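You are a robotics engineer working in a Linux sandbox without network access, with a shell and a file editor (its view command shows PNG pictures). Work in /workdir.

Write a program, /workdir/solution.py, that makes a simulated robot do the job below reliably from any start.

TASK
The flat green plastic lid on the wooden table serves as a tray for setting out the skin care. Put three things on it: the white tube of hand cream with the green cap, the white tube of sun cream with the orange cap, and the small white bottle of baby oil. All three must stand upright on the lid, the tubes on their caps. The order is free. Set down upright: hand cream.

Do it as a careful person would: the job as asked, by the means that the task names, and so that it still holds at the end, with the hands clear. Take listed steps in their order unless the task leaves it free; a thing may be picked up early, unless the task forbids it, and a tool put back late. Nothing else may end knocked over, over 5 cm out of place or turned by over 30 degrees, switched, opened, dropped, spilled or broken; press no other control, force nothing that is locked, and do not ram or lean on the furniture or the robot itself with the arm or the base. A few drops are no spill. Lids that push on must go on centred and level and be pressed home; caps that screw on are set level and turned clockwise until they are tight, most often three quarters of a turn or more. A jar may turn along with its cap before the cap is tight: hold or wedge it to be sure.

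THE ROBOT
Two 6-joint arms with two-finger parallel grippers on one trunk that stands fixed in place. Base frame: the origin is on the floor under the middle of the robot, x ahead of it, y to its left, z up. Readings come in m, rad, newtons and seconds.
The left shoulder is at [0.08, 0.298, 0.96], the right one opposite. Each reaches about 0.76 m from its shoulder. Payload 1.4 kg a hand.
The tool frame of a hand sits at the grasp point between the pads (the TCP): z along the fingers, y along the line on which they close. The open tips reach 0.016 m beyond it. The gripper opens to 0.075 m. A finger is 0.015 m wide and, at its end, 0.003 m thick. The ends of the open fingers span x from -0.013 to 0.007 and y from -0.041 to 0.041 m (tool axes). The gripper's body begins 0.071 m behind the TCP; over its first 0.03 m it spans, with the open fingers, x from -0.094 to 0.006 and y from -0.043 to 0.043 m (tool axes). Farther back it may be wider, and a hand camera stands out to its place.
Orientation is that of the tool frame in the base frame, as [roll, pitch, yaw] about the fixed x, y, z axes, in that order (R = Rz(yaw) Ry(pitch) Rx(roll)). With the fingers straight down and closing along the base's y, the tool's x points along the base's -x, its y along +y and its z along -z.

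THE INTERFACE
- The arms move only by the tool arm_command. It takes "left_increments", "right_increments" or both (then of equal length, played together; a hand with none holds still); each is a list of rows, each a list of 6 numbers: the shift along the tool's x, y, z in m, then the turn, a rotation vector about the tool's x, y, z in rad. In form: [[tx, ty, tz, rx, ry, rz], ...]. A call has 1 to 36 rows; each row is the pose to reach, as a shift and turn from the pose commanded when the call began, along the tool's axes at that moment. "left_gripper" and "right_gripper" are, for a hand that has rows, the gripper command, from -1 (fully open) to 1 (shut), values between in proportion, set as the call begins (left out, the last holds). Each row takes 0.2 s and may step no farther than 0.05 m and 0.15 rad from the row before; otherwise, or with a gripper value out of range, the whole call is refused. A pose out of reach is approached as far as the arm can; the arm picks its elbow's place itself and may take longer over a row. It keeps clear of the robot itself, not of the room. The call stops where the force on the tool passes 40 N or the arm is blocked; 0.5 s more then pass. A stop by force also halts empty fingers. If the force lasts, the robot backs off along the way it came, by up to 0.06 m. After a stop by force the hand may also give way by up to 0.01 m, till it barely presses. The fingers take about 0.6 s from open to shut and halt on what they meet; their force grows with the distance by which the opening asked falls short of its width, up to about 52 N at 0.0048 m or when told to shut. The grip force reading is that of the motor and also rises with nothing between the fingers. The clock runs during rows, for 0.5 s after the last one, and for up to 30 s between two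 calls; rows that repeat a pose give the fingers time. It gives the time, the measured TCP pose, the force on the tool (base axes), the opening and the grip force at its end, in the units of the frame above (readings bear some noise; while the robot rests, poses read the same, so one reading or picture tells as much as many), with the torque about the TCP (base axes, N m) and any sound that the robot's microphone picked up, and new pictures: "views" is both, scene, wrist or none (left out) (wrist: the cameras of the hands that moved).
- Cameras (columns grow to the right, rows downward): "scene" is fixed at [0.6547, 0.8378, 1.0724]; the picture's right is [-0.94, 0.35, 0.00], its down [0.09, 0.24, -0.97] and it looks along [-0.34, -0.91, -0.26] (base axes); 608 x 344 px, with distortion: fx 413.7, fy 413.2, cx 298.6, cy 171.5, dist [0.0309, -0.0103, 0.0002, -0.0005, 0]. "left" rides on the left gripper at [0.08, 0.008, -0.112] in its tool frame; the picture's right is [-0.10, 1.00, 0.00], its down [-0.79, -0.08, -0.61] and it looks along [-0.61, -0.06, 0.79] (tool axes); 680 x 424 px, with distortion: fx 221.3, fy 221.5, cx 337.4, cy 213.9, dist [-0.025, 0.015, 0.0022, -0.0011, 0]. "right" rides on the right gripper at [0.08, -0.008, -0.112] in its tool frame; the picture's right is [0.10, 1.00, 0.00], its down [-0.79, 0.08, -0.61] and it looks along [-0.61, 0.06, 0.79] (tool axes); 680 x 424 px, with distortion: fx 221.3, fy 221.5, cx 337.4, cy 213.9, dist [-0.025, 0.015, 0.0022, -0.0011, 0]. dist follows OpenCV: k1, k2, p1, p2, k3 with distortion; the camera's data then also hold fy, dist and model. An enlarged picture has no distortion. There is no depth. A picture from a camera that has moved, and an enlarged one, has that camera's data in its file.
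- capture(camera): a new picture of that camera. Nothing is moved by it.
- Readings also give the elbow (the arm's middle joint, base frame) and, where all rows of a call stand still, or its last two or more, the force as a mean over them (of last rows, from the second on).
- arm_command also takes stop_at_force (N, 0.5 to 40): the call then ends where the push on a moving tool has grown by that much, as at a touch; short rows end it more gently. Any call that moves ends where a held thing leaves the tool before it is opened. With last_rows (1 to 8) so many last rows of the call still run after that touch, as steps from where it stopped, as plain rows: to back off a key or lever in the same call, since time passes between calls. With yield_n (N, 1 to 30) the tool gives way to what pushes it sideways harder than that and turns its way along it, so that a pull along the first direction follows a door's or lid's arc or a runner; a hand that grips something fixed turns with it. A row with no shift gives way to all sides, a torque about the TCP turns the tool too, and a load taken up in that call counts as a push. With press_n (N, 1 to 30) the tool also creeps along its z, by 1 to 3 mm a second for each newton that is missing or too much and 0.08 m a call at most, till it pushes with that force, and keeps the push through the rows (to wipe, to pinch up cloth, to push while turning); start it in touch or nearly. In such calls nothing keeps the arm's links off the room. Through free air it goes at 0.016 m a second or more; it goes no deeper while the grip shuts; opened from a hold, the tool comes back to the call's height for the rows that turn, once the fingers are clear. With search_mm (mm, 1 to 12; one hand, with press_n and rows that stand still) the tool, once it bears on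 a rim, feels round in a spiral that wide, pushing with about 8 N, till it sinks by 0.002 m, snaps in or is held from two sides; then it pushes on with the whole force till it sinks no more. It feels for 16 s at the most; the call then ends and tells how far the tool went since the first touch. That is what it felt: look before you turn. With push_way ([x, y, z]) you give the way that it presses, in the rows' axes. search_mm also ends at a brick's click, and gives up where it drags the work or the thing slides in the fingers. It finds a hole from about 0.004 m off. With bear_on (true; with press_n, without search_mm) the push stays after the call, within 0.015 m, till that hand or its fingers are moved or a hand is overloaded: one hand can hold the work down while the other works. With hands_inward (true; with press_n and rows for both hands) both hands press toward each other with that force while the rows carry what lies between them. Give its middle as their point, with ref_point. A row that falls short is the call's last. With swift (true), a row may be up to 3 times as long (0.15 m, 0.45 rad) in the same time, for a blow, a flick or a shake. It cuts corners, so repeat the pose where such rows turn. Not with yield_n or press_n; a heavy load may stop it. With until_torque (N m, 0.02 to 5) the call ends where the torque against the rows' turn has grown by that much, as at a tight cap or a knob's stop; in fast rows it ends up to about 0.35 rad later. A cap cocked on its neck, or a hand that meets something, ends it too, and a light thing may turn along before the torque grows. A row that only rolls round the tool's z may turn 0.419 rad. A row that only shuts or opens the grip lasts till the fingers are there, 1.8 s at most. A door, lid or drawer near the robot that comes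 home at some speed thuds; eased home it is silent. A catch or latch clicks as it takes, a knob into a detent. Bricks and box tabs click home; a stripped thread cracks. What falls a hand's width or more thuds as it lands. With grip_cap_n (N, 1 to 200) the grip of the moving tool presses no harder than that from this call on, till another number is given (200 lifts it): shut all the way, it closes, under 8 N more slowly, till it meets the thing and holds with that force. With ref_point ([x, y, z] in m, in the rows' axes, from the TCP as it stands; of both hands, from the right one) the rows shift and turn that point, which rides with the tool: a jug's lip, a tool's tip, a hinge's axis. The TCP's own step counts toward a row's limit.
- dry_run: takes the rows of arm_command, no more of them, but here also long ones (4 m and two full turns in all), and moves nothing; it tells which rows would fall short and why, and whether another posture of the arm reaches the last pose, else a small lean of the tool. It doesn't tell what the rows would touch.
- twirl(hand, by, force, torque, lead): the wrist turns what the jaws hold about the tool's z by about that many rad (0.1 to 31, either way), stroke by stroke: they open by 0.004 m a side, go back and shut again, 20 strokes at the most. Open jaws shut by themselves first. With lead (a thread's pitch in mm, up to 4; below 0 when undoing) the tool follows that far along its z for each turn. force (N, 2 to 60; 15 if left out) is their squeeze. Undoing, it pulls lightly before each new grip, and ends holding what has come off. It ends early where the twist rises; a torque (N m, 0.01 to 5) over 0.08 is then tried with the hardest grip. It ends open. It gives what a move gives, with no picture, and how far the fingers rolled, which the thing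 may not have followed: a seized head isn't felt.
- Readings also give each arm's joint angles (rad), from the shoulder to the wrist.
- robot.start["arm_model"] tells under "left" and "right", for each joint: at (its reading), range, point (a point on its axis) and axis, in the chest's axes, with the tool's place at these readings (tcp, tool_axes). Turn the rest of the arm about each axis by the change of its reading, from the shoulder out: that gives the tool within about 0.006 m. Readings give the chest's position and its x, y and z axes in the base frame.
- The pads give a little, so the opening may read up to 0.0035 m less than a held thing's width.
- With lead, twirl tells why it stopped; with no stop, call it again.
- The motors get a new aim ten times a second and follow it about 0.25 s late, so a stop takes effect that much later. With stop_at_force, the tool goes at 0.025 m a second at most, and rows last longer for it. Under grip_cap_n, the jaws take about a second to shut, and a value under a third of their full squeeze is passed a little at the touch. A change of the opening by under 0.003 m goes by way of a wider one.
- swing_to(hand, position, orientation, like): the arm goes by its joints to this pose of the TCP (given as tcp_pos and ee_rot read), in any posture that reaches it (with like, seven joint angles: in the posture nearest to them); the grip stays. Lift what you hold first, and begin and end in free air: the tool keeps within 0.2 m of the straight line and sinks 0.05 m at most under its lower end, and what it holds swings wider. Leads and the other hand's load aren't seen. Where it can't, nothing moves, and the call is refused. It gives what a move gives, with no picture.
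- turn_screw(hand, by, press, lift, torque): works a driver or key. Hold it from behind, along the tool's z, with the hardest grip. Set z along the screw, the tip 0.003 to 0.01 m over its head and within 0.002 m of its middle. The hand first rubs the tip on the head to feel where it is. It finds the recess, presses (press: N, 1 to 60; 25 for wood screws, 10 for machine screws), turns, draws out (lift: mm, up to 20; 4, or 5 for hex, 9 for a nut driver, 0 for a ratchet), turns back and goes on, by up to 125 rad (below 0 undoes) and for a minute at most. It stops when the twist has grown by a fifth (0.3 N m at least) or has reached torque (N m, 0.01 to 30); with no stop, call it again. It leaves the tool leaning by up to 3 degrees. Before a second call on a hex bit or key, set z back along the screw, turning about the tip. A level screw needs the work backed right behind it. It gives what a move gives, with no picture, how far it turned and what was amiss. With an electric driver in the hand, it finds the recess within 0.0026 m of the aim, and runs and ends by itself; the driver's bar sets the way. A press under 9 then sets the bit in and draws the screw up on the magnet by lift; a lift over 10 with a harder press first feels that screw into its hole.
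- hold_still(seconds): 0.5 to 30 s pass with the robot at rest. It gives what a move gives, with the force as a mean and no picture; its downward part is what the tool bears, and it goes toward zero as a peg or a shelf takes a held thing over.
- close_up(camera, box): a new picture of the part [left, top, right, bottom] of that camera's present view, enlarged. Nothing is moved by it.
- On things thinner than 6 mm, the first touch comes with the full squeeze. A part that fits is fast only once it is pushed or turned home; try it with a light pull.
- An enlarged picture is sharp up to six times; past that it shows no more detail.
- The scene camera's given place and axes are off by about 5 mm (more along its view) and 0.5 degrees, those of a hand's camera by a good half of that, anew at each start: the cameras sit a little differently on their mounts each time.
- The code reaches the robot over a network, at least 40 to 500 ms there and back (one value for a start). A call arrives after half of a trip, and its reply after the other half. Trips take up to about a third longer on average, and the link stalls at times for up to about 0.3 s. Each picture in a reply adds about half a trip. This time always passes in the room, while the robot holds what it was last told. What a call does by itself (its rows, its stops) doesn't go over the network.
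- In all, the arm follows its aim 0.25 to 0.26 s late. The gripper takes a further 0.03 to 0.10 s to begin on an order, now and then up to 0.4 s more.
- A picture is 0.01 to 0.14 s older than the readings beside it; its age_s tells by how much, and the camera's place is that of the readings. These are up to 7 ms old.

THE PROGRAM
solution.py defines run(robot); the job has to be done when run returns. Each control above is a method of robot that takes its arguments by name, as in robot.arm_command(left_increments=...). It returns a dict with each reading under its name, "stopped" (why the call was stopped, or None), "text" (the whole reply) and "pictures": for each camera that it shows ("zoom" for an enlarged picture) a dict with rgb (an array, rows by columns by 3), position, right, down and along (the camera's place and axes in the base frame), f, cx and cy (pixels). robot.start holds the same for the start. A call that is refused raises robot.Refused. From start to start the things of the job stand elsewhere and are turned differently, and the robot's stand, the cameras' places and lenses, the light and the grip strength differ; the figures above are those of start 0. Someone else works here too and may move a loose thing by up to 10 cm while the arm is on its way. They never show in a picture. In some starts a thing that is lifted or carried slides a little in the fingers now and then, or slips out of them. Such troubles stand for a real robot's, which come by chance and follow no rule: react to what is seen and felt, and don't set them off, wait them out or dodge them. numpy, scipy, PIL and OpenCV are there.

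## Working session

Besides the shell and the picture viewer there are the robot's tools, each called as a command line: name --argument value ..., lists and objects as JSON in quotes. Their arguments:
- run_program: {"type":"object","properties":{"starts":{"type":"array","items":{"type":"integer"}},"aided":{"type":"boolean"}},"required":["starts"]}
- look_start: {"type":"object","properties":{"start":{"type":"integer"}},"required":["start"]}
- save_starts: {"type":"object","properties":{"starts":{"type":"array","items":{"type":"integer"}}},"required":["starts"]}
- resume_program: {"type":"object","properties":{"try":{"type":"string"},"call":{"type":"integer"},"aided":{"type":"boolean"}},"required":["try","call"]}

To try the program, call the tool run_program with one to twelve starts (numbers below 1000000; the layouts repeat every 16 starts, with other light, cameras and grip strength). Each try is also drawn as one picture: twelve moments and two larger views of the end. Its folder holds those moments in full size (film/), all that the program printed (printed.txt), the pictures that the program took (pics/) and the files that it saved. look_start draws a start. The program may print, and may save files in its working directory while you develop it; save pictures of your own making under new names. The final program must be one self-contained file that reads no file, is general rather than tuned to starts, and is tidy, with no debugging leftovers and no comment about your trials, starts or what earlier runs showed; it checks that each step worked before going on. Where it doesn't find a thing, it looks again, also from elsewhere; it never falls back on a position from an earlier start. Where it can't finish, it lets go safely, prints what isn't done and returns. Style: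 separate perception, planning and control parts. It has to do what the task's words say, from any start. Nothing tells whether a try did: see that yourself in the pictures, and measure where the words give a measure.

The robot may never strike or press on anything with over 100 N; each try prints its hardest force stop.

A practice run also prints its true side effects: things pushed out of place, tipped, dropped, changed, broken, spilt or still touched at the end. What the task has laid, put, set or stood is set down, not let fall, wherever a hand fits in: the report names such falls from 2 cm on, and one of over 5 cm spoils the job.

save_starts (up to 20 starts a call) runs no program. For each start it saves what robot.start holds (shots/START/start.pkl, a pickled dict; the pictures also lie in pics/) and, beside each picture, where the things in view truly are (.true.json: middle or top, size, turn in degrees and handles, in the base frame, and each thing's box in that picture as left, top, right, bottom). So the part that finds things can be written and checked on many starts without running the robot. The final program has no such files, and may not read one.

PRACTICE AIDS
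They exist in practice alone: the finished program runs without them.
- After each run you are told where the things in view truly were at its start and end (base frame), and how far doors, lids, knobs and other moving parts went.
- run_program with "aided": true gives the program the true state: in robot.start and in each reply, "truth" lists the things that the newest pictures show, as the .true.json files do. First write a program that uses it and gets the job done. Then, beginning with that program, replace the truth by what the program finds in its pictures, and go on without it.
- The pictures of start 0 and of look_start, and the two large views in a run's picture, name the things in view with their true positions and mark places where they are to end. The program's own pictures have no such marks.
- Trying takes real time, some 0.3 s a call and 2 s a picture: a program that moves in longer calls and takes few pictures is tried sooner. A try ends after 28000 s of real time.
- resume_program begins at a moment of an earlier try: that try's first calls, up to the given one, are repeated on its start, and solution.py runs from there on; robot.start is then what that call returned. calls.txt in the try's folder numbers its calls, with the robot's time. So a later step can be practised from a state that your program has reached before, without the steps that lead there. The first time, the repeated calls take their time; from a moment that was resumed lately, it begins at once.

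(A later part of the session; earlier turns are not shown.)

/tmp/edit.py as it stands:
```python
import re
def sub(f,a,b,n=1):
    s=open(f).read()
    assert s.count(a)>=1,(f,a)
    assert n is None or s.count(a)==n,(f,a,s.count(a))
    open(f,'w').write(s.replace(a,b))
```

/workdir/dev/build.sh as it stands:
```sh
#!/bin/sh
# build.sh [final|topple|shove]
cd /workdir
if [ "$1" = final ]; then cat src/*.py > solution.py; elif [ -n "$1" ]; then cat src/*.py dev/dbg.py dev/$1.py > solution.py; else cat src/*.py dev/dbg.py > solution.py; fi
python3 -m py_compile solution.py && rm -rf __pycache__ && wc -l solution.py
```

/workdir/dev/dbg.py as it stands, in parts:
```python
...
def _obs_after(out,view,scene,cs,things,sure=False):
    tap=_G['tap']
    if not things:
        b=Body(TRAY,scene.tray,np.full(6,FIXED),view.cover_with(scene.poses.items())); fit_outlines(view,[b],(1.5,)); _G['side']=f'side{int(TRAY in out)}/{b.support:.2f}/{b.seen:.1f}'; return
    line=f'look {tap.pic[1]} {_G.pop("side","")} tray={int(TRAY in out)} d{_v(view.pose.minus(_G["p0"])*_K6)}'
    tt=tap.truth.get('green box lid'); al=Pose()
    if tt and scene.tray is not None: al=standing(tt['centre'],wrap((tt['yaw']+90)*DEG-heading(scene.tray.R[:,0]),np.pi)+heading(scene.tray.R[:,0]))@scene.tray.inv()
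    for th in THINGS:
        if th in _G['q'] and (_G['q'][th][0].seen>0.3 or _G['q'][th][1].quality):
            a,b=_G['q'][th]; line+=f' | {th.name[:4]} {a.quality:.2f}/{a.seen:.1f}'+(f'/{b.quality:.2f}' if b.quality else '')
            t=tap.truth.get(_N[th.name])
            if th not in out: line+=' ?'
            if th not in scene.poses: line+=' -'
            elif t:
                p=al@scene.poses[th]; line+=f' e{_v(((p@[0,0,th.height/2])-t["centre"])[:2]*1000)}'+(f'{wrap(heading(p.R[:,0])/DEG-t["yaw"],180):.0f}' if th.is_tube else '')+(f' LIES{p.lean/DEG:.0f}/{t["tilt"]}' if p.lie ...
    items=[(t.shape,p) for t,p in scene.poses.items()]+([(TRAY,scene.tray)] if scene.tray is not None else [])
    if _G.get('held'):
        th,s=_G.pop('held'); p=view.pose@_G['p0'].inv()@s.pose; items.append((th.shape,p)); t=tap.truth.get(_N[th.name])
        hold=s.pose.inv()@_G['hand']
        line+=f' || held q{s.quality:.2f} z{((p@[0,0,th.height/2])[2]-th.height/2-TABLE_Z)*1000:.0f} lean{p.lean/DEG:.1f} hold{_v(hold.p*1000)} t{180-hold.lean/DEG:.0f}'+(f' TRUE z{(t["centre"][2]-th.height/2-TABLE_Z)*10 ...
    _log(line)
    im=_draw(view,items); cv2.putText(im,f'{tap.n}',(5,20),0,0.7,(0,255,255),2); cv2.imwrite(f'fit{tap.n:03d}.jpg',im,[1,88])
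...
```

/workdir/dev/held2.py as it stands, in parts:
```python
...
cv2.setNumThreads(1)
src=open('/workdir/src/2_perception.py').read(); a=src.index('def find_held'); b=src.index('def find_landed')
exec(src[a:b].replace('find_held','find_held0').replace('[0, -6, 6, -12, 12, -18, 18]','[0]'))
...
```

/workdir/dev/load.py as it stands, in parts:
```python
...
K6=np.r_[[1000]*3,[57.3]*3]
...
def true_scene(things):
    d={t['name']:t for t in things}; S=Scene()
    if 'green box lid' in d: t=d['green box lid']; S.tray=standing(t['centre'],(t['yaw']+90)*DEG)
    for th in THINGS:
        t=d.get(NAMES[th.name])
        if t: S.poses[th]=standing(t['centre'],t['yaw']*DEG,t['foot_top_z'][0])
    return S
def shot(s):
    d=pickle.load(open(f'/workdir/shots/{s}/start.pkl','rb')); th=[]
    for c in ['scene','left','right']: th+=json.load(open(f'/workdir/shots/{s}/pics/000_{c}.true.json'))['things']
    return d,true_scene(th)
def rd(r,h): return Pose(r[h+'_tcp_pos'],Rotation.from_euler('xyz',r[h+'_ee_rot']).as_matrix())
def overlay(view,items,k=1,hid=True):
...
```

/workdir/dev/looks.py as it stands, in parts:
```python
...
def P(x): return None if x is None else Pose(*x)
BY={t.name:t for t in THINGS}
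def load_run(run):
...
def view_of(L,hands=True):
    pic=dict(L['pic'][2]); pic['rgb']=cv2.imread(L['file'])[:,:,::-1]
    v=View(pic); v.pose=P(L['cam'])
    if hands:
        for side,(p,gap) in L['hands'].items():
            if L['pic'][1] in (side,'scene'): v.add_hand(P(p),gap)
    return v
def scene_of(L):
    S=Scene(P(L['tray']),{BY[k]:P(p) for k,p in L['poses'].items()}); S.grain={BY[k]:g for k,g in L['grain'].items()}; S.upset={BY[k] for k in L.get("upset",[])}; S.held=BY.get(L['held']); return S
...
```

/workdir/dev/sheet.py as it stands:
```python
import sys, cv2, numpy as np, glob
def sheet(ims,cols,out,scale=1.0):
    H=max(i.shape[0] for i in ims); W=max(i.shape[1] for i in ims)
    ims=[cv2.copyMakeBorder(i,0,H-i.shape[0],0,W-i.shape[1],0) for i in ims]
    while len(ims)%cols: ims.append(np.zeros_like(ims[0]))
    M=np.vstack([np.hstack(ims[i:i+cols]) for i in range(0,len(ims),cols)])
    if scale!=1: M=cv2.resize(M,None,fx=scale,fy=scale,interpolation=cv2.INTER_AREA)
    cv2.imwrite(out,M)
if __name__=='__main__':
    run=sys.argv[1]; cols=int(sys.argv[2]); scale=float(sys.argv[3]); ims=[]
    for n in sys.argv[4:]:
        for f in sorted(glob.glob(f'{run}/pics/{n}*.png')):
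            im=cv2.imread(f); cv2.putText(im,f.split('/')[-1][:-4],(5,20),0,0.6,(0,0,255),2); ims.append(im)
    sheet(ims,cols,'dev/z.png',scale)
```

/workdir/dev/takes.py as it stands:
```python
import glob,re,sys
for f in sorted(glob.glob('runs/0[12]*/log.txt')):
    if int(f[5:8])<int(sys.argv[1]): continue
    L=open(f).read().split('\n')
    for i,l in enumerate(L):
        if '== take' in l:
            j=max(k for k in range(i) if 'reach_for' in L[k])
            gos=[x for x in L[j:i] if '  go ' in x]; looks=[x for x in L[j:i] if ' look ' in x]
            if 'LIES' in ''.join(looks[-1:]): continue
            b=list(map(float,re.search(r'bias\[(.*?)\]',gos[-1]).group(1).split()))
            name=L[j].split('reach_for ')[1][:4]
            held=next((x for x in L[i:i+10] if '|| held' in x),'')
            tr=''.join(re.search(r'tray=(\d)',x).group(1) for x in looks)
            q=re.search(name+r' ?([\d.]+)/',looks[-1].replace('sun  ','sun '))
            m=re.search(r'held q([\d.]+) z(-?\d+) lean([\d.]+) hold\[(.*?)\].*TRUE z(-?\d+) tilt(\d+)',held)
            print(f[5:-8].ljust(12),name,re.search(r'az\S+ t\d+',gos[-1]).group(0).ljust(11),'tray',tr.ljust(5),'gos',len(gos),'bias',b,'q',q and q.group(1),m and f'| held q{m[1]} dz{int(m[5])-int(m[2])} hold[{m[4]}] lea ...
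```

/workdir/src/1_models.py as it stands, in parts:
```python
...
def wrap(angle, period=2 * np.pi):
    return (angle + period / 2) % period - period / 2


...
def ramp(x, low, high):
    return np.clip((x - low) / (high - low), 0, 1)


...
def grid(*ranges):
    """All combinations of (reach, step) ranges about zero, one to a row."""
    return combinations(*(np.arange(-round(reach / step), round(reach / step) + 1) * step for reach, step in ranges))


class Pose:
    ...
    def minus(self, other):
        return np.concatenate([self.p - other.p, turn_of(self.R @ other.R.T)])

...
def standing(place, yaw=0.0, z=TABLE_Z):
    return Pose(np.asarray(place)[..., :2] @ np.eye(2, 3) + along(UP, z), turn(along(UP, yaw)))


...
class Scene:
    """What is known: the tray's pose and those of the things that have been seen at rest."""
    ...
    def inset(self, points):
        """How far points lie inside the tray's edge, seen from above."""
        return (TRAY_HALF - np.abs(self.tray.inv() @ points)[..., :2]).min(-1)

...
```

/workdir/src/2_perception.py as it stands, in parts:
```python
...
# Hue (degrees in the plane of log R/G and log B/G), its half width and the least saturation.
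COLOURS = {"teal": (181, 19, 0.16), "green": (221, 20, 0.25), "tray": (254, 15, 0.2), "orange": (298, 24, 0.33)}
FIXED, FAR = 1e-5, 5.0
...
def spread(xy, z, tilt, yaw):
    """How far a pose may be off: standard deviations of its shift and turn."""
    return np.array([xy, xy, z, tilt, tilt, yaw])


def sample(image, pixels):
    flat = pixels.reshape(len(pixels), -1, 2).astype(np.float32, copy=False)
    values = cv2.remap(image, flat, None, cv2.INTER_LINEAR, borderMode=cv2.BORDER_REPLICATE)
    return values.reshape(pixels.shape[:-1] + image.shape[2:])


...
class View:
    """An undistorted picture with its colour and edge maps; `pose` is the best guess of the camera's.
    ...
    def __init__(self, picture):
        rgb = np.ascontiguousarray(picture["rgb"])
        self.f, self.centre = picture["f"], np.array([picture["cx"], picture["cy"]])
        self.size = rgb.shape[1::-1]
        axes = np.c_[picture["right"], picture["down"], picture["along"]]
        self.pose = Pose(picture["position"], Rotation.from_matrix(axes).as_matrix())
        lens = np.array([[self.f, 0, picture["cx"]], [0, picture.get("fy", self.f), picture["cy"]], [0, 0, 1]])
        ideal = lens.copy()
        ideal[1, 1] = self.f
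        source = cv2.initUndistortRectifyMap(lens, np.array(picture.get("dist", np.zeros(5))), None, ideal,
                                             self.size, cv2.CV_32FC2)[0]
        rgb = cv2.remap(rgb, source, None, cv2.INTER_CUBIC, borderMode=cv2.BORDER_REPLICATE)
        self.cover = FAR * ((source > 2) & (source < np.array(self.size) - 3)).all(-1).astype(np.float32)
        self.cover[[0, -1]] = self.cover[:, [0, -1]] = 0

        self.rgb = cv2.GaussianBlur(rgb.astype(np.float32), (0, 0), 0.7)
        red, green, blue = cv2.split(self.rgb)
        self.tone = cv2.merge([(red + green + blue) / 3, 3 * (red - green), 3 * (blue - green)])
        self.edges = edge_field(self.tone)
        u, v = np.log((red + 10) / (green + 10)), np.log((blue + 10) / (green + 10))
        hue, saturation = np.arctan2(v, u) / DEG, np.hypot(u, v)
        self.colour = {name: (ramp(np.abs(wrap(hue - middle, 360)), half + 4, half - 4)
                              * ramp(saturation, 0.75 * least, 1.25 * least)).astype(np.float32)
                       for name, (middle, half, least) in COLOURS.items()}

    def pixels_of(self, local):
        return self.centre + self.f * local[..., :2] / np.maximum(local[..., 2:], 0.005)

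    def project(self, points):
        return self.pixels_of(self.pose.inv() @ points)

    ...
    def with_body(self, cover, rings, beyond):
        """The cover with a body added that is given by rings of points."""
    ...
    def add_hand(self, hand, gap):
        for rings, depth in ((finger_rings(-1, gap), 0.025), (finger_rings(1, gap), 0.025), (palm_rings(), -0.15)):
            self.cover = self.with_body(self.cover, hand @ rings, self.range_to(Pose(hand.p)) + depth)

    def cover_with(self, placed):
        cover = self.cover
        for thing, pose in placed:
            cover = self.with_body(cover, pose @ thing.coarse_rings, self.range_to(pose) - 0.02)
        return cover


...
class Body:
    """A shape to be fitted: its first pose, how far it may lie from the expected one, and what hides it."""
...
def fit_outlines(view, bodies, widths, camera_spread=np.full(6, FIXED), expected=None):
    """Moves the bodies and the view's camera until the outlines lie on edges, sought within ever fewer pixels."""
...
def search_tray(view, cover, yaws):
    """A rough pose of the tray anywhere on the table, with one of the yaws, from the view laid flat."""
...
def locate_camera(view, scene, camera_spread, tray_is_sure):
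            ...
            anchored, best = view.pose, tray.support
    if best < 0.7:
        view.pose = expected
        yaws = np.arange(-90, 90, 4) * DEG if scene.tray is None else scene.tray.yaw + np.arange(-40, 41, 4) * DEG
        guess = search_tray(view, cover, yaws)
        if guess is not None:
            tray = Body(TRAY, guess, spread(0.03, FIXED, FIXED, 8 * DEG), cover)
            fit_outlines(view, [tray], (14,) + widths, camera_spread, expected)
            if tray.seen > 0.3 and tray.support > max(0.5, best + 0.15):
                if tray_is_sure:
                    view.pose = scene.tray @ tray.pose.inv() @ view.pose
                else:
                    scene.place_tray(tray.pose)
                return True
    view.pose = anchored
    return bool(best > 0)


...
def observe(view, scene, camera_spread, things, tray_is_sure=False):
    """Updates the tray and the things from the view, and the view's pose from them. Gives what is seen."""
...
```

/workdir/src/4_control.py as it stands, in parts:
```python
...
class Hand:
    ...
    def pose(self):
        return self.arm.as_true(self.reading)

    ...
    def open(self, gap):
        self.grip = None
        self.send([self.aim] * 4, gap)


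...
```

```bash
cd /workdir; python3 dev/takes.py 23; grep -E "SETBACK|TRUTH|!!" runs/023_*/log.txt | cut -c1-200
```

```text
023_start54  baby az18 t35    tray 111   gos 4 bias [1.0, -1.0, 0.0] q 0.91 | held q0.76 dz0 hold[1 0 85] lean0.3/1
023_start54  sun  az-98 t35   tray 111   gos 3 bias [1.0, -0.0, 1.0] q 0.87 | held q0.87 dz0 hold[0 0 90] lean0.8/1
023_start54  hand az-108 t35  tray 000   gos 5 bias [-5.0, -0.0, -5.0] q 1.00 | held q0.79 dz-8 hold[-5 -4 89] lean0.7/0
023_start70  baby az18 t35    tray 111   gos 4 bias [2.0, -0.0, 1.0] q 0.94 | held q1.01 dz-2 hold[8 3 122] lean1.8/1
023_start70  baby az43 t35    tray 111   gos 3 bias [-3.0, -1.0, -2.0] q 0.85 | held q0.74 dz0 hold[1 1 85] lean0.9/1
023_start70  sun  az-93 t35   tray 111   gos 3 bias [-1.0, -2.0, -2.0] q 0.98 | held q0.94 dz3 hold[5 -4 97] lean0.3/1
023_start70  hand az-108 t35  tray 000   gos 5 bias [-7.0, -2.0, -6.0] q 1.03 | held q0.94 dz-7 hold[3 -4 120] lean1.0/1
023_start70  hand az-84 t35   tray 0000  gos 6 bias [-2.0, -2.0, -1.0] q 1.10 | held q0.90 dz-5 hold[-1 -2 128] lean1.4/3
023_start70  hand az-76 t35   tray 110   gos 3 bias [-1.0, -2.0, -1.0] q 1.07 | held q0.91 dz0 hold[2 -0 99] lean1.5/2
023_start82  baby az0 t40     tray 1111  gos 6 bias [1.0, 0.0, 1.0] q 0.83 | held q0.71 dz-4 hold[-3 -0 79] lean0.7/1
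023_start82  sun  az-63 t40   tray 111   gos 3 bias [0.0, -1.0, 1.0] q 0.97 | held q0.81 dz3 hold[4 -1 100] lean1.0/2
023_start82  hand az-45 t55   tray 11111 gos 11 bias [1.0, 2.0, 2.0] q 1.04 | held q0.86 dz-9 hold[-11 1 96] lean0.3/1
023_start83  baby az0 t40     tray 111   gos 4 bias [1.0, 0.0, 2.0] q 0.69 | held q0.66 dz-2 hold[-1 -1 84] lean0.3/1
023_start83  sun  az43 t40    tray 111   gos 3 bias [1.0, -1.0, 2.0] q 1.01 | held q0.94 dz-4 hold[1 1 91] lean0.9/1
023_start83  hand az-13 t45   tray 111   gos 4 bias [1.0, -1.0, 1.0] q 0.88 | held q0.88 dz1 hold[3 0 97] lean1.5/2
023_start85  hand az-18 t40   tray 111   gos 3 bias [0.0, 0.0, 1.0] q 0.94 | held q0.86 dz5 hold[3 -1 96] lean0.7/2
023_start85  sun  az15 t35    tray 111   gos 3 bias [0.0, -0.0, 1.0] q 0.99 | held q0.97 dz-3 hold[2 0 93] lean0.3/1
023_start85  baby az-40 t40   tray 111   gos 4 bias [0.0, -1.0, 1.0] q 0.91 | held q0.91 dz-1 hold[-0 0 85] lean0.7/2
023_start86  baby az18 t35    tray 111   gos 4 bias [1.0, -0.0, 1.0] q 0.93 | held q0.77 dz-1 hold[-6 -2 81] lean0.6/1
023_start86  sun  az-98 t35   tray 1111  gos 4 bias [0.0, -1.0, 1.0] q 0.88 | held q0.88 dz-1 hold[1 -0 93] lean2.0/1
023_start86  hand az-108 t35  tray 000   gos 3 bias [1.0, -1.0, 1.0] q 0.90 | held q0.84 dz-2 hold[1 -3 92] lean0.7/1
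023_start87  baby az-50 t40   tray 1111  gos 5 bias [-0.0, -0.0, 0.0] q 0.72 | held q0.64 dz-3 hold[-1 2 79] lean0.3/1
023_start87  hand az-23 t40   tray 111   gos 4 bias [0.0, -2.0, 0.0] q 0.77 | held q0.85 dz-1 hold[1 -0 97] lean0.6/1
023_start87  sun  az28 t40    tray 111   gos 4 bias [-0.0, -1.0, -0.0] q 0.99 | held q0.84 dz-3 hold[-4 -2 95] lean1.0/2
runs/023_start54/log.txt:114  169.5    TRUTH moved hand cream tube [0.577, 0.128, 0.836] -> [0.575, 0.116, 0.837] -174.0 6
runs/023_start54/log.txt:115  172.3    TRUTH moved hand cream tube [0.575, 0.116, 0.837] -> [0.578, 0.124, 0.835] -174.0 0
runs/023_start70/log.txt: 22   36.9    !! arm_command stopped in row 4 (left hand): the held thing left the tool; the commanded pose is now the measured one []
runs/023_start70/log.txt: 22   36.9 SETBACK the left hand fell short: stopped in row 4 (left hand): the held thing left the tool; the commanded pose is now the measured one
runs/023_start70/log.txt:116  156.9 SETBACK what the left hand holds has slid in its fingers
runs/023_start70/log.txt:123  163.7    TRUTH moved hand cream tube [0.366, -0.025, 0.823] -> [0.368, -0.021, 0.822] 74.0 0
runs/023_start70/log.txt:145  190.3 SETBACK what the left hand holds has slid in its fingers
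runs/023_start70/log.txt:148  193.2    TRUTH moved hand cream tube [0.365, -0.021, 0.825] -> [0.361, -0.021, 0.822] 91.0 0
runs/023_start83/log.txt: 40   66.8    TRUTH moved baby oil bottle [0.657, 0.215, 0.839] -> [0.656, 0.215, 0.832] 107.0 0
runs/023_start86/log.txt:114  166.1    TRUTH moved hand cream tube [0.598, 0.128, 0.836] -> [0.598, 0.135, 0.837] 174.0 6
runs/023_start86/log.txt:115  169.0    TRUTH moved hand cream tube [0.598, 0.135, 0.837] -> [0.597, 0.127, 0.835] 173.0 0
```

```bash
cd /workdir; cat > dev/c1.py <<'E'
exec(open('/workdir/dev/looks.py').read())
run=sys.argv[1]; D=pickle.load(open(run+'/looks.pkl','rb')); L=D['looks'][0]; L['file']=run+'/pics/000_scene.png'
v=view_of(L); T=true_scene(L['truth'].values())
a=overlay(v,[(TRAY,T.tray)],2); b=cv2.resize(cv2.cvtColor((v.colour['tray']*255).astype(np.uint8),cv2.COLOR_GRAY2BGR),None,fx=2,fy=2)
r,g,bl=cv2.split(v.rgb); u,w=np.log((r+10)/(g+10)),np.log((bl+10)/(g+10)); hue,sat=np.arctan2(w,u)/DEG%360,np.hypot(u,w)
px=v.project(T.tray@np.c_[grid((0.1,0.02),(0.15,0.02)),np.full(11*17,0.013)])
print('tray hue',np.percentile(sample(hue,px[:,None]),[5,25,50,75,95]),'sat',np.percentile(sample(sat,px[:,None]),[5,25,50,75,95])*100)
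guess=search_tray(v,v.cover,np.arange(-90,90,4)*DEG); print(guess and (guess.minus(T.tray)*K6))
if guess:
    tray=Body(TRAY,guess,spread(0.03,FIXED,FIXED,8*DEG),v.cover); fit_outlines(v,[tray],(14,10,7,5,3,2,1.5,1.5),L['spread'],v.pose); print(tray.seen,tray.support,tray.pose.minus(T.tray)*K6)
    a=overlay(v,[(TRAY,tray.pose)],2)
cv2.imwrite('/workdir/dev/z.png',np.vstack([a,b]))
E
timeout 100 python3 dev/c1.py runs/023_start84
```

```text
tray hue [232.5 235.  239.7 249.1 251.4] sat [16.2 18.  23.1 45.  54.2]
None
```

View /workdir/dev/z.png

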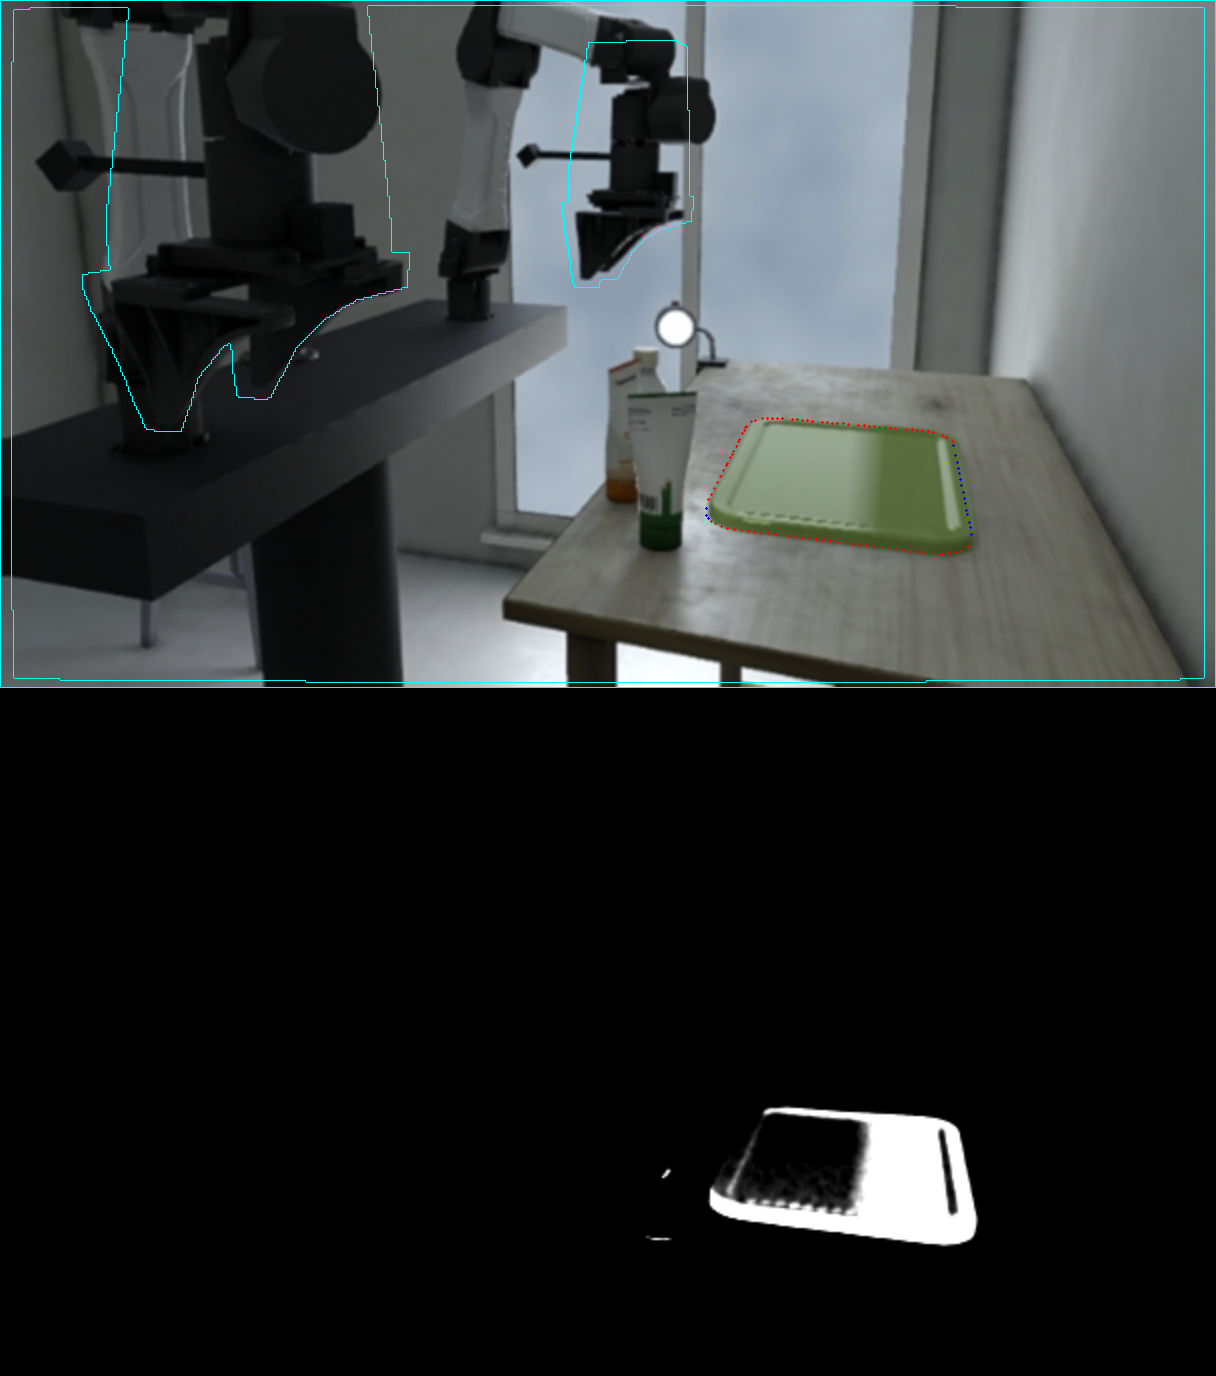

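save_starts --starts '[84,200,201,202,203,204,205,206,207,208,209,210,211,212,213,214,215,216,217,218]'

```text
shots/84: start.pkl, pics/000_scene.true.json, pics/000_right.true.json, pics/000_left.true.json
shots/200: start.pkl, pics/000_scene.true.json, pics/000_right.true.json, pics/000_left.true.json
shots/201: start.pkl, pics/000_scene.true.json, pics/000_right.true.json, pics/000_left.true.json
shots/202: start.pkl, pics/000_scene.true.json, pics/000_right.true.json, pics/000_left.true.json
shots/203: start.pkl, pics/000_scene.true.json, pics/000_right.true.json, pics/000_left.true.json
shots/204: start.pkl, pics/000_scene.true.json, pics/000_right.true.json, pics/000_left.true.json
shots/205: start.pkl, pics/000_scene.true.json, pics/000_right.true.json, pics/000_left.true.json
shots/206: start.pkl, pics/000_scene.true.json, pics/000_right.true.json, pics/000_left.true.json
shots/207: start.pkl, pics/000_scene.true.json, pics/000_right.true.json, pics/000_left.true.json
shots/208: start.pkl, pics/000_scene.true.json, pics/000_right.true.json, pics/000_left.true.json
shots/209: start.pkl, pics/000_scene.true.json, pics/000_right.true.json, pics/000_left.true.json
shots/210: start.pkl, pics/000_scene.true.json, pics/000_right.true.json, pics/000_left.true.json
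shots/211: start.pkl, pics/000_scene.true.json, pics/000_right.true.json, pics/000_left.true.json
shots/212: start.pkl, pics/000_scene.true.json, pics/000_right.true.json, pics/000_left.true.json
shots/213: start.pkl, pics/000_scene.true.json, pics/000_right.true.json, pics/000_left.true.json
shots/214: start.pkl, pics/000_scene.true.json, pics/000_right.true.json, pics/000_left.true.json
shots/215: start.pkl, pics/000_scene.true.json, pics/000_right.true.json, pics/000_left.true.json
shots/216: start.pkl, pics/000_scene.true.json, pics/000_right.true.json, pics/000_left.true.json
shots/217: start.pkl, pics/000_scene.true.json, pics/000_right.true.json, pics/000_left.true.json
shots/218: start.pkl, pics/000_scene.true.json, pics/000_right.true.json, pics/000_left.true.json
```

save_starts --starts '[219,220,221,222,223,224,225,226,227,228,229,230,231,232,233,234,235,236,237,238]'

```text
shots/219: start.pkl, pics/000_scene.true.json, pics/000_right.true.json, pics/000_left.true.json
shots/220: start.pkl, pics/000_scene.true.json, pics/000_right.true.json, pics/000_left.true.json
shots/221: start.pkl, pics/000_scene.true.json, pics/000_right.true.json, pics/000_left.true.json
shots/222: start.pkl, pics/000_scene.true.json, pics/000_right.true.json, pics/000_left.true.json
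shots/223: start.pkl, pics/000_scene.true.json, pics/000_right.true.json, pics/000_left.true.json
shots/224: start.pkl, pics/000_scene.true.json, pics/000_right.true.json, pics/000_left.true.json
shots/225: start.pkl, pics/000_scene.true.json, pics/000_right.true.json, pics/000_left.true.json
shots/226: start.pkl, pics/000_scene.true.json, pics/000_right.true.json, pics/000_left.true.json
shots/227: start.pkl, pics/000_scene.true.json, pics/000_right.true.json, pics/000_left.true.json
shots/228: start.pkl, pics/000_scene.true.json, pics/000_right.true.json, pics/000_left.true.json
shots/229: start.pkl, pics/000_scene.true.json, pics/000_right.true.json, pics/000_left.true.json
shots/230: start.pkl, pics/000_scene.true.json, pics/000_right.true.json, pics/000_left.true.json
shots/231: start.pkl, pics/000_scene.true.json, pics/000_right.true.json, pics/000_left.true.json
shots/232: start.pkl, pics/000_scene.true.json, pics/000_right.true.json, pics/000_left.true.json
shots/233: start.pkl, pics/000_scene.true.json, pics/000_right.true.json, pics/000_left.true.json
shots/234: start.pkl, pics/000_scene.true.json, pics/000_right.true.json, pics/000_left.true.json
shots/235: start.pkl, pics/000_scene.true.json, pics/000_right.true.json, pics/000_left.true.json
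shots/236: start.pkl, pics/000_scene.true.json, pics/000_right.true.json, pics/000_left.true.json
shots/237: start.pkl, pics/000_scene.true.json, pics/000_right.true.json, pics/000_left.true.json
shots/238: start.pkl, pics/000_scene.true.json, pics/000_right.true.json, pics/000_left.true.json
```

save_starts --starts '[239,240,241,242,243,244,245,246,247,260,276,292,308,324,340,356,372,388,404,420]'

```text
shots/239: start.pkl, pics/000_scene.true.json, pics/000_right.true.json, pics/000_left.true.json
shots/240: start.pkl, pics/000_scene.true.json, pics/000_right.true.json, pics/000_left.true.json
shots/241: start.pkl, pics/000_scene.true.json, pics/000_right.true.json, pics/000_left.true.json
shots/242: start.pkl, pics/000_scene.true.json, pics/000_right.true.json, pics/000_left.true.json
shots/243: start.pkl, pics/000_scene.true.json, pics/000_right.true.json, pics/000_left.true.json
shots/244: start.pkl, pics/000_scene.true.json, pics/000_right.true.json, pics/000_left.true.json
shots/245: start.pkl, pics/000_scene.true.json, pics/000_right.true.json, pics/000_left.true.json
shots/246: start.pkl, pics/000_scene.true.json, pics/000_right.true.json, pics/000_left.true.json
shots/247: start.pkl, pics/000_scene.true.json, pics/000_right.true.json, pics/000_left.true.json
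shots/260: start.pkl, pics/000_scene.true.json, pics/000_right.true.json, pics/000_left.true.json
shots/276: start.pkl, pics/000_scene.true.json, pics/000_right.true.json, pics/000_left.true.json
shots/292: start.pkl, pics/000_scene.true.json, pics/000_right.true.json, pics/000_left.true.json
shots/308: start.pkl, pics/000_scene.true.json, pics/000_right.true.json, pics/000_left.true.json
shots/324: start.pkl, pics/000_scene.true.json, pics/000_right.true.json, pics/000_left.true.json
shots/340: start.pkl, pics/000_scene.true.json, pics/000_right.true.json, pics/000_left.true.json
shots/356: start.pkl, pics/000_scene.true.json, pics/000_right.true.json, pics/000_left.true.json
shots/372: start.pkl, pics/000_scene.true.json, pics/000_right.true.json, pics/000_left.true.json
shots/388: start.pkl, pics/000_scene.true.json, pics/000_right.true.json, pics/000_left.true.json
shots/404: start.pkl, pics/000_scene.true.json, pics/000_right.true.json, pics/000_left.true.json
shots/420: start.pkl, pics/000_scene.true.json, pics/000_right.true.json, pics/000_left.true.json
```

```bash
cd /workdir; cat > dev/c2.py <<'E'
# c2.py : first look of the scene camera on all saved starts
exec(open('/workdir/dev/load.py').read())
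import os
from multiprocessing import Pool
cv2.setNumThreads(1)
def one(s):
    d,T=shot(s); v=View(d['pictures']['scene'])
    for h in ('left','right'): v.add_hand(rd(d,h),0.075)
    r,g,bl=cv2.split(v.rgb); u,w=np.log((r+10)/(g+10)),np.log((bl+10)/(g+10)); cover=v.cover_with(T.poses.items())
    pts=grid((0.17,0.005),(0.22,0.01)); P3=T.tray@np.c_[pts,np.full(len(pts),0.013)]; ins=T.inset(P3); px=v.project(P3)[:,None]; vis=sample(cover,px)[:,0]>4.9
    U=np.c_[sample(u,px)[:,0],sample(w,px)[:,0]]; m=sample(v.colour['tray'],px)[:,0]
    inside,outside=vis&(ins>0.015),vis&(ins<-0.03)
    S=Scene(); t0=time.time(); seen=observe(v,S,spread(0.006,0.005,0.5*DEG,0.5*DEG),THINGS if len(sys.argv)>1 else [])
    e=S.tray and S.tray.minus(standing(T.tray.p,S.tray.yaw+wrap(T.tray.yaw-S.tray.yaw,np.pi)))*K6
    b=Body(TRAY,S.tray or T.tray,np.full(6,FIXED),cover); fit_outlines(v,[b],(1.5,))
    errs={t.name[:4]:round(float(np.linalg.norm((S.poses[t].p-T.poses[t].p)[:2])*1000)) for t in S.poses if t in T.poses}
    return dict(s=s,e=e,fill=m[inside].mean(),spill=m[outside].mean(),sup=b.support,Uin=U[inside],Uout=U[outside],errs=errs)
with Pool(2) as p: R=p.map(one,sorted(map(int,os.listdir('/workdir/shots'))),1)
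pickle.dump(R,open('/tmp/c2.pkl','wb'))
for r in R:
    if r['e'] is None or r['fill']<0.85 or r['spill']>0.08 or r['sup']<0.8 or np.linalg.norm(r['e'][:2])>20 or max(r['errs'].values(),default=0)>30: print(r['s'],r['s']%16,f"fill{r['fill']:.2f} spill{r['spill']:.2f} sup{r['sup']:.2f}",None if r['e'] is None else r['e'][[0,1,5]],r['errs'])
print(len(R),'found',sum(r['e'] is not None for r in R),'things',sum(len(r['errs']) for r in R))
im=np.full((800,800,3),255,np.uint8); f=lambda U:np.clip(U*600+600,0,799).astype(int)
for k,c in(('Uout',(200,80,0)),('Uin',(0,150,0))):
    for r in R: q=f(r[k]); im[799-q[:,1],q[:,0]]=c
for t in np.arange(-1,0.31,0.1):
    q=int(t*600+600); cv2.line(im,(q,0),(q,799),(0,0,0) if abs(t)<.01 else (200,200,200)); cv2.line(im,(0,799-q),(799,799-q),(0,0,0) if abs(t)<.01 else (200,200,200))
cv2.imwrite('/workdir/dev/z.png',im)
E
export OMP_NUM_THREADS=1 OPENBLAS_NUM_THREADS=1; timeout 500 python3 dev/c2.py
```

```text
10 10 fill1.00 spill0.10 sup0.96 [-2.9 11.7 -0.3] {}
12 12 fill0.79 spill0.10 sup0.94 [ 0.1 -4.2  0.1] {}
20 4 fill0.70 spill0.26 sup0.94 [-17.7  -9.    0.3] {}
25 9 fill0.61 spill0.09 sup0.93 [ 2.6 -4.1  0.2] {}
26 10 fill0.82 spill0.13 sup0.96 [ 9.2 -2.4 -0.4] {}
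84 4 fill0.45 spill0.05 sup0.81 None {}
200 8 fill0.96 spill0.24 sup0.97 [-20.1 -16.3   0. ] {}
203 11 fill1.00 spill0.09 sup0.97 [4.5 8.4 0.2] {}
221 13 fill1.00 spill0.14 sup0.97 [8.1 3.3 0.2] {}
224 0 fill0.89 spill0.11 sup0.98 [-14.2   6.4  -0.2] {}
244 4 fill0.71 spill0.00 sup0.62 [71.7 57.4 80.7] {}
324 4 fill1.00 spill0.09 sup0.97 [-7.9 -0.2 -0.4] {}
340 4 fill0.90 spill0.11 sup0.96 [-5.   3.5  0.1] {}
420 4 fill0.94 spill0.09 sup0.95 [-18.4   4.8  -0.5] {}
96 found 95 things 0
```

View /workdir/dev/z.png

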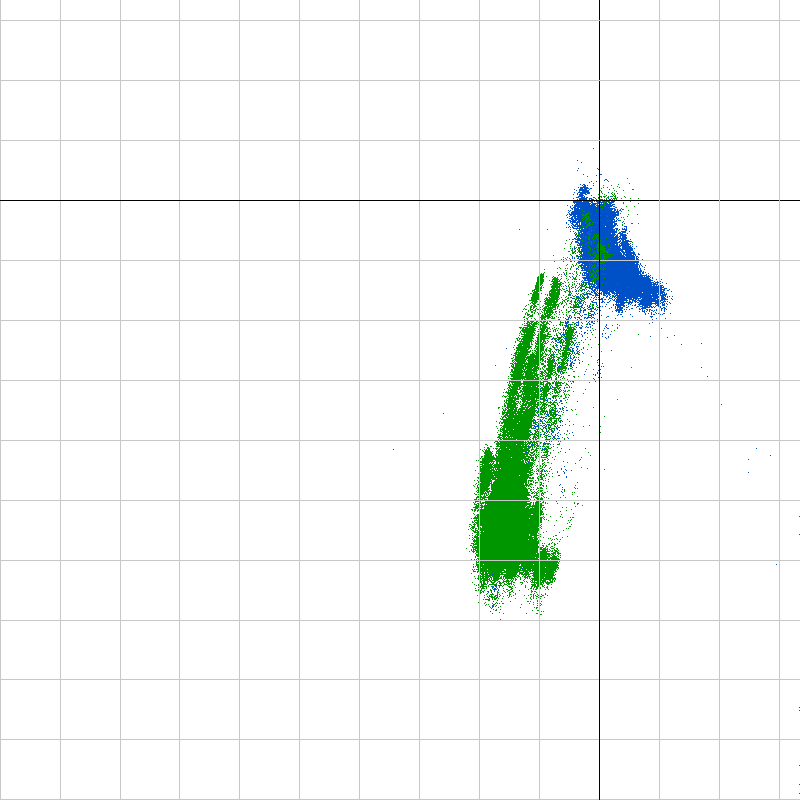

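```bash
cd /workdir; python3 - <<'E'
exec(open('/tmp/edit.py').read())
sub('src/2_perception.py','''"green": (221, 20, 0.25), "tray": (254, 15, 0.2), "orange"''','''"green": (221, 20, 0.25), "orange"''')
sub('src/2_perception.py','''                       for name, (middle, half, least) in COLOURS.items()}
''','''                       for name, (middle, half, least) in COLOURS.items()}
        # The tray is told from the wood by a wider rule, since glare pales it and turns its hue.
        self.colour["tray"] = (ramp(-u - 0.35 * v, 0.075, 0.125) * (v < 0.7 * u)).astype(np.float32)
''')
sub('dev/dbg.py','''    if not things:
''','''    if not things:
        if scene.tray is None: return
''')
E
export OMP_NUM_THREADS=1 OPENBLAS_NUM_THREADS=1; timeout 550 python3 dev/c2.py 2>&1 | tail -30
```

```text
10 10 fill1.00 spill0.10 sup0.96 [-2.9 11.7 -0.3] {}
12 12 fill0.98 spill0.10 sup0.95 [-1.1 -3.9  0.1] {}
20 4 fill0.71 spill0.26 sup0.94 [-17.7  -9.    0.3] {}
25 9 fill0.98 spill0.10 sup0.93 [ 1.5 -4.1  0.2] {}
26 10 fill0.88 spill0.13 sup0.96 [ 9.5 -2.4 -0.4] {}
200 8 fill0.98 spill0.23 sup0.97 [-17.5 -13.1   0.2] {}
203 11 fill1.00 spill0.09 sup0.97 [4.4 8.1 0.2] {}
221 13 fill1.00 spill0.16 sup0.97 [8.9 3.6 0.2] {}
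224 0 fill0.90 spill0.11 sup0.98 [-14.2   6.4  -0.2] {}
244 4 fill0.71 spill0.00 sup0.62 [71.7 57.4 80.7] {}
324 4 fill1.00 spill0.09 sup0.97 [-7.9 -0.2 -0.4] {}
340 4 fill0.94 spill0.12 sup0.96 [-5.   3.5  0.1] {}
420 4 fill0.95 spill0.09 sup0.95 [-18.4   4.8  -0.5] {}
96 found 96 things 0
```

```bash
cd /workdir; cat > dev/c3.py <<'E'
exec(open('/workdir/dev/load.py').read())
ims=[]
for s in map(int,sys.argv[1:]):
    d,T=shot(s); v=View(d['pictures']['scene'])
    for h in ('left','right'): v.add_hand(rd(d,h),0.075)
    S=Scene(); observe(v,S,spread(0.006,0.005,0.5*DEG,0.5*DEG),[])
    ims+=[overlay(v,[(TRAY,S.tray)],1),cv2.cvtColor((v.colour['tray']*255).astype(np.uint8),cv2.COLOR_GRAY2BGR)]
sheet(ims,2,'/workdir/dev/z.png',1)
E
timeout 100 python3 dev/c3.py 244 20 84
```

```text
(no output)
```

View /workdir/dev/z.png

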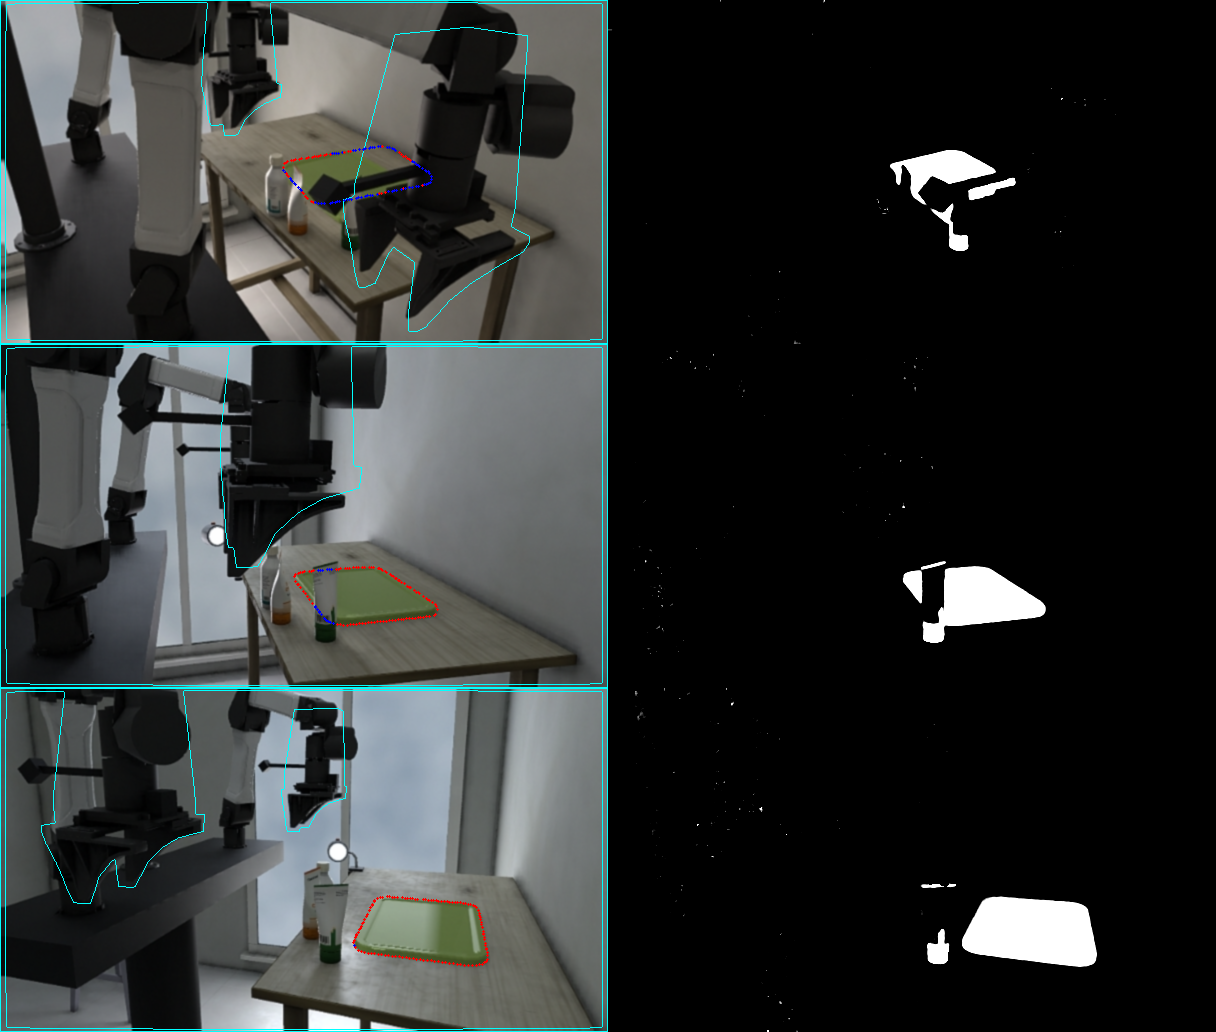

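```bash
cd /workdir; cat > dev/c4.py <<'E'
# c4.py RUNS : free search of the tray in recorded looks (as if unknown / moved); prints seen, support and whether right
exec(open('/workdir/dev/looks.py').read())
from multiprocessing import Pool
cv2.setNumThreads(1)
def one(L):
    if L['tray'] is None: return
    v=view_of(L); S=scene_of(L); first=L['n']<11 and L['pic'][1]!='scene'
    if L['held'] and L['hold'] and L['pic'][1]!='scene':
        hand=P(L['hands'][L['pic'][1]][0]); v.cover=v.with_body(v.cover,hand@P(L['hold']).inv()@BY[L['held']].coarse_rings,0)
    cover=v.cover if first else v.cover_with(S.poses.items())
    g=search_tray(v,cover,np.arange(-90,90,4)*DEG if first else S.tray.yaw+np.arange(-40,41,4)*DEG)
    kind='first' if first else 'scene' if L['pic'][1]=='scene' else 'held' if L['held'] else 'hand'
    if g is None: return kind,None,0,0,L['run'],L['n']
    b=Body(TRAY,g,spread(0.03,FIXED,FIXED,8*DEG),cover); fit_outlines(v,[b],(14,10,7,5,3,2,1.5,1.5),L['spread'],v.pose)
    ok=np.linalg.norm((b.pose.p-S.tray.p)[:2])<(0.012 if kind=='scene' else 0.06 if first else 0.035) and abs(wrap(b.pose.yaw-S.tray.yaw,np.pi))<(8 if first else 5)*DEG
    return kind,ok,b.seen,b.support,L['run'],L['n']
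Ls=[L for g in sys.argv[1].split(',') for run in sorted(glob.glob(g)) if 'start84' not in run for L in load_run(run)]
Ls=[L for k,L in enumerate(Ls) if L['n']<11 or k%3==0]
with Pool(2) as p: R=[r for r in p.map(one,Ls,4) if r]
np.set_printoptions(precision=2)
for kind in('first','scene','hand','held'):
    X=[r for r in R if r[0]==kind]; G=[r for r in X if r[1]]; B=[r for r in X if r[1] is not None and not r[1]]
    print(kind,len(X),'right',len(G),'seen',np.percentile([r[2] for r in G],[0,2,10,50]),'sup',np.percentile([r[3] for r in G],[0,2,10,50]))
    print('   wrong',[(r[4][5:],r[5],round(r[2],2),round(r[3],2)) for r in sorted(B,key=lambda r:-r[3])[:8]])
E
export OMP_NUM_THREADS=1 OPENBLAS_NUM_THREADS=1; timeout 570 python3 dev/c4.py 'runs/021_*,runs/023_*,runs/016_*' | sed 's/np.float64//g'
```

```text
first 73 right 73 seen [0.81 0.81 0.83 0.93] sup [0.62 0.69 0.79 0.88]
   wrong []
scene 206 right 206 seen [0.45 0.6  0.77 0.86] sup [0.77 0.84 0.92 0.96]
   wrong []
hand 165 right 151 seen [0.29 0.36 0.43 0.65] sup [0.9  0.91 0.95 0.97]
   wrong []
held 97 right 89 seen [0.29 0.33 0.42 0.51] sup [0.91 0.92 0.93 0.96]
   wrong []
```

```bash
cd /workdir; python3 - <<'E'
exec(open('/tmp/edit.py').read())
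sub('src/2_perception.py','''            if tray.seen > 0.3 and tray.support > max(0.5, best + 0.15):
''','''            if tray.seen > (0.65 if scene.tray is None else 0.3) and tray.support > max(0.7, best + 0.15):
''')
sub('dev/c2.py',"errs=errs)","errs=errs,seen=b.seen,cam=v.pose.p)")
sub('dev/c2.py',"r['fill']<0.85 or r['spill']>0.08 or","r['seen']<0.6 or")
sub('dev/c2.py',"r['errs'])\nprint","r['errs'],round(r['seen'],2),r['cam']*100)\nprint")
E
export OMP_NUM_THREADS=1 OPENBLAS_NUM_THREADS=1; timeout 570 python3 dev/c2.py things 2>&1 | tail -30; dev/build.sh
```

```text
200 8 fill0.98 spill0.23 sup0.97 [-17.5 -13.1   0.2] {'sun ': 14, 'hand': 15, 'baby': 28} 0.63 [   1.7 -117.4  117.1]
230 6 fill1.00 spill0.05 sup0.95 [-7.7 -0.3  0.8] {'sun ': 6, 'hand': 7, 'baby': 31} 1.0 [ 54.7 -80.7 115.1]
244 4 fill0.71 spill0.00 sup0.00 None {} 0.3 [ -1.  -74.1 126.7]
260 4 fill1.00 spill0.07 sup0.84 None {} 0.65 [  4.1 -66.7 104.6]
96 found 94 things 220
1674 solution.py
```

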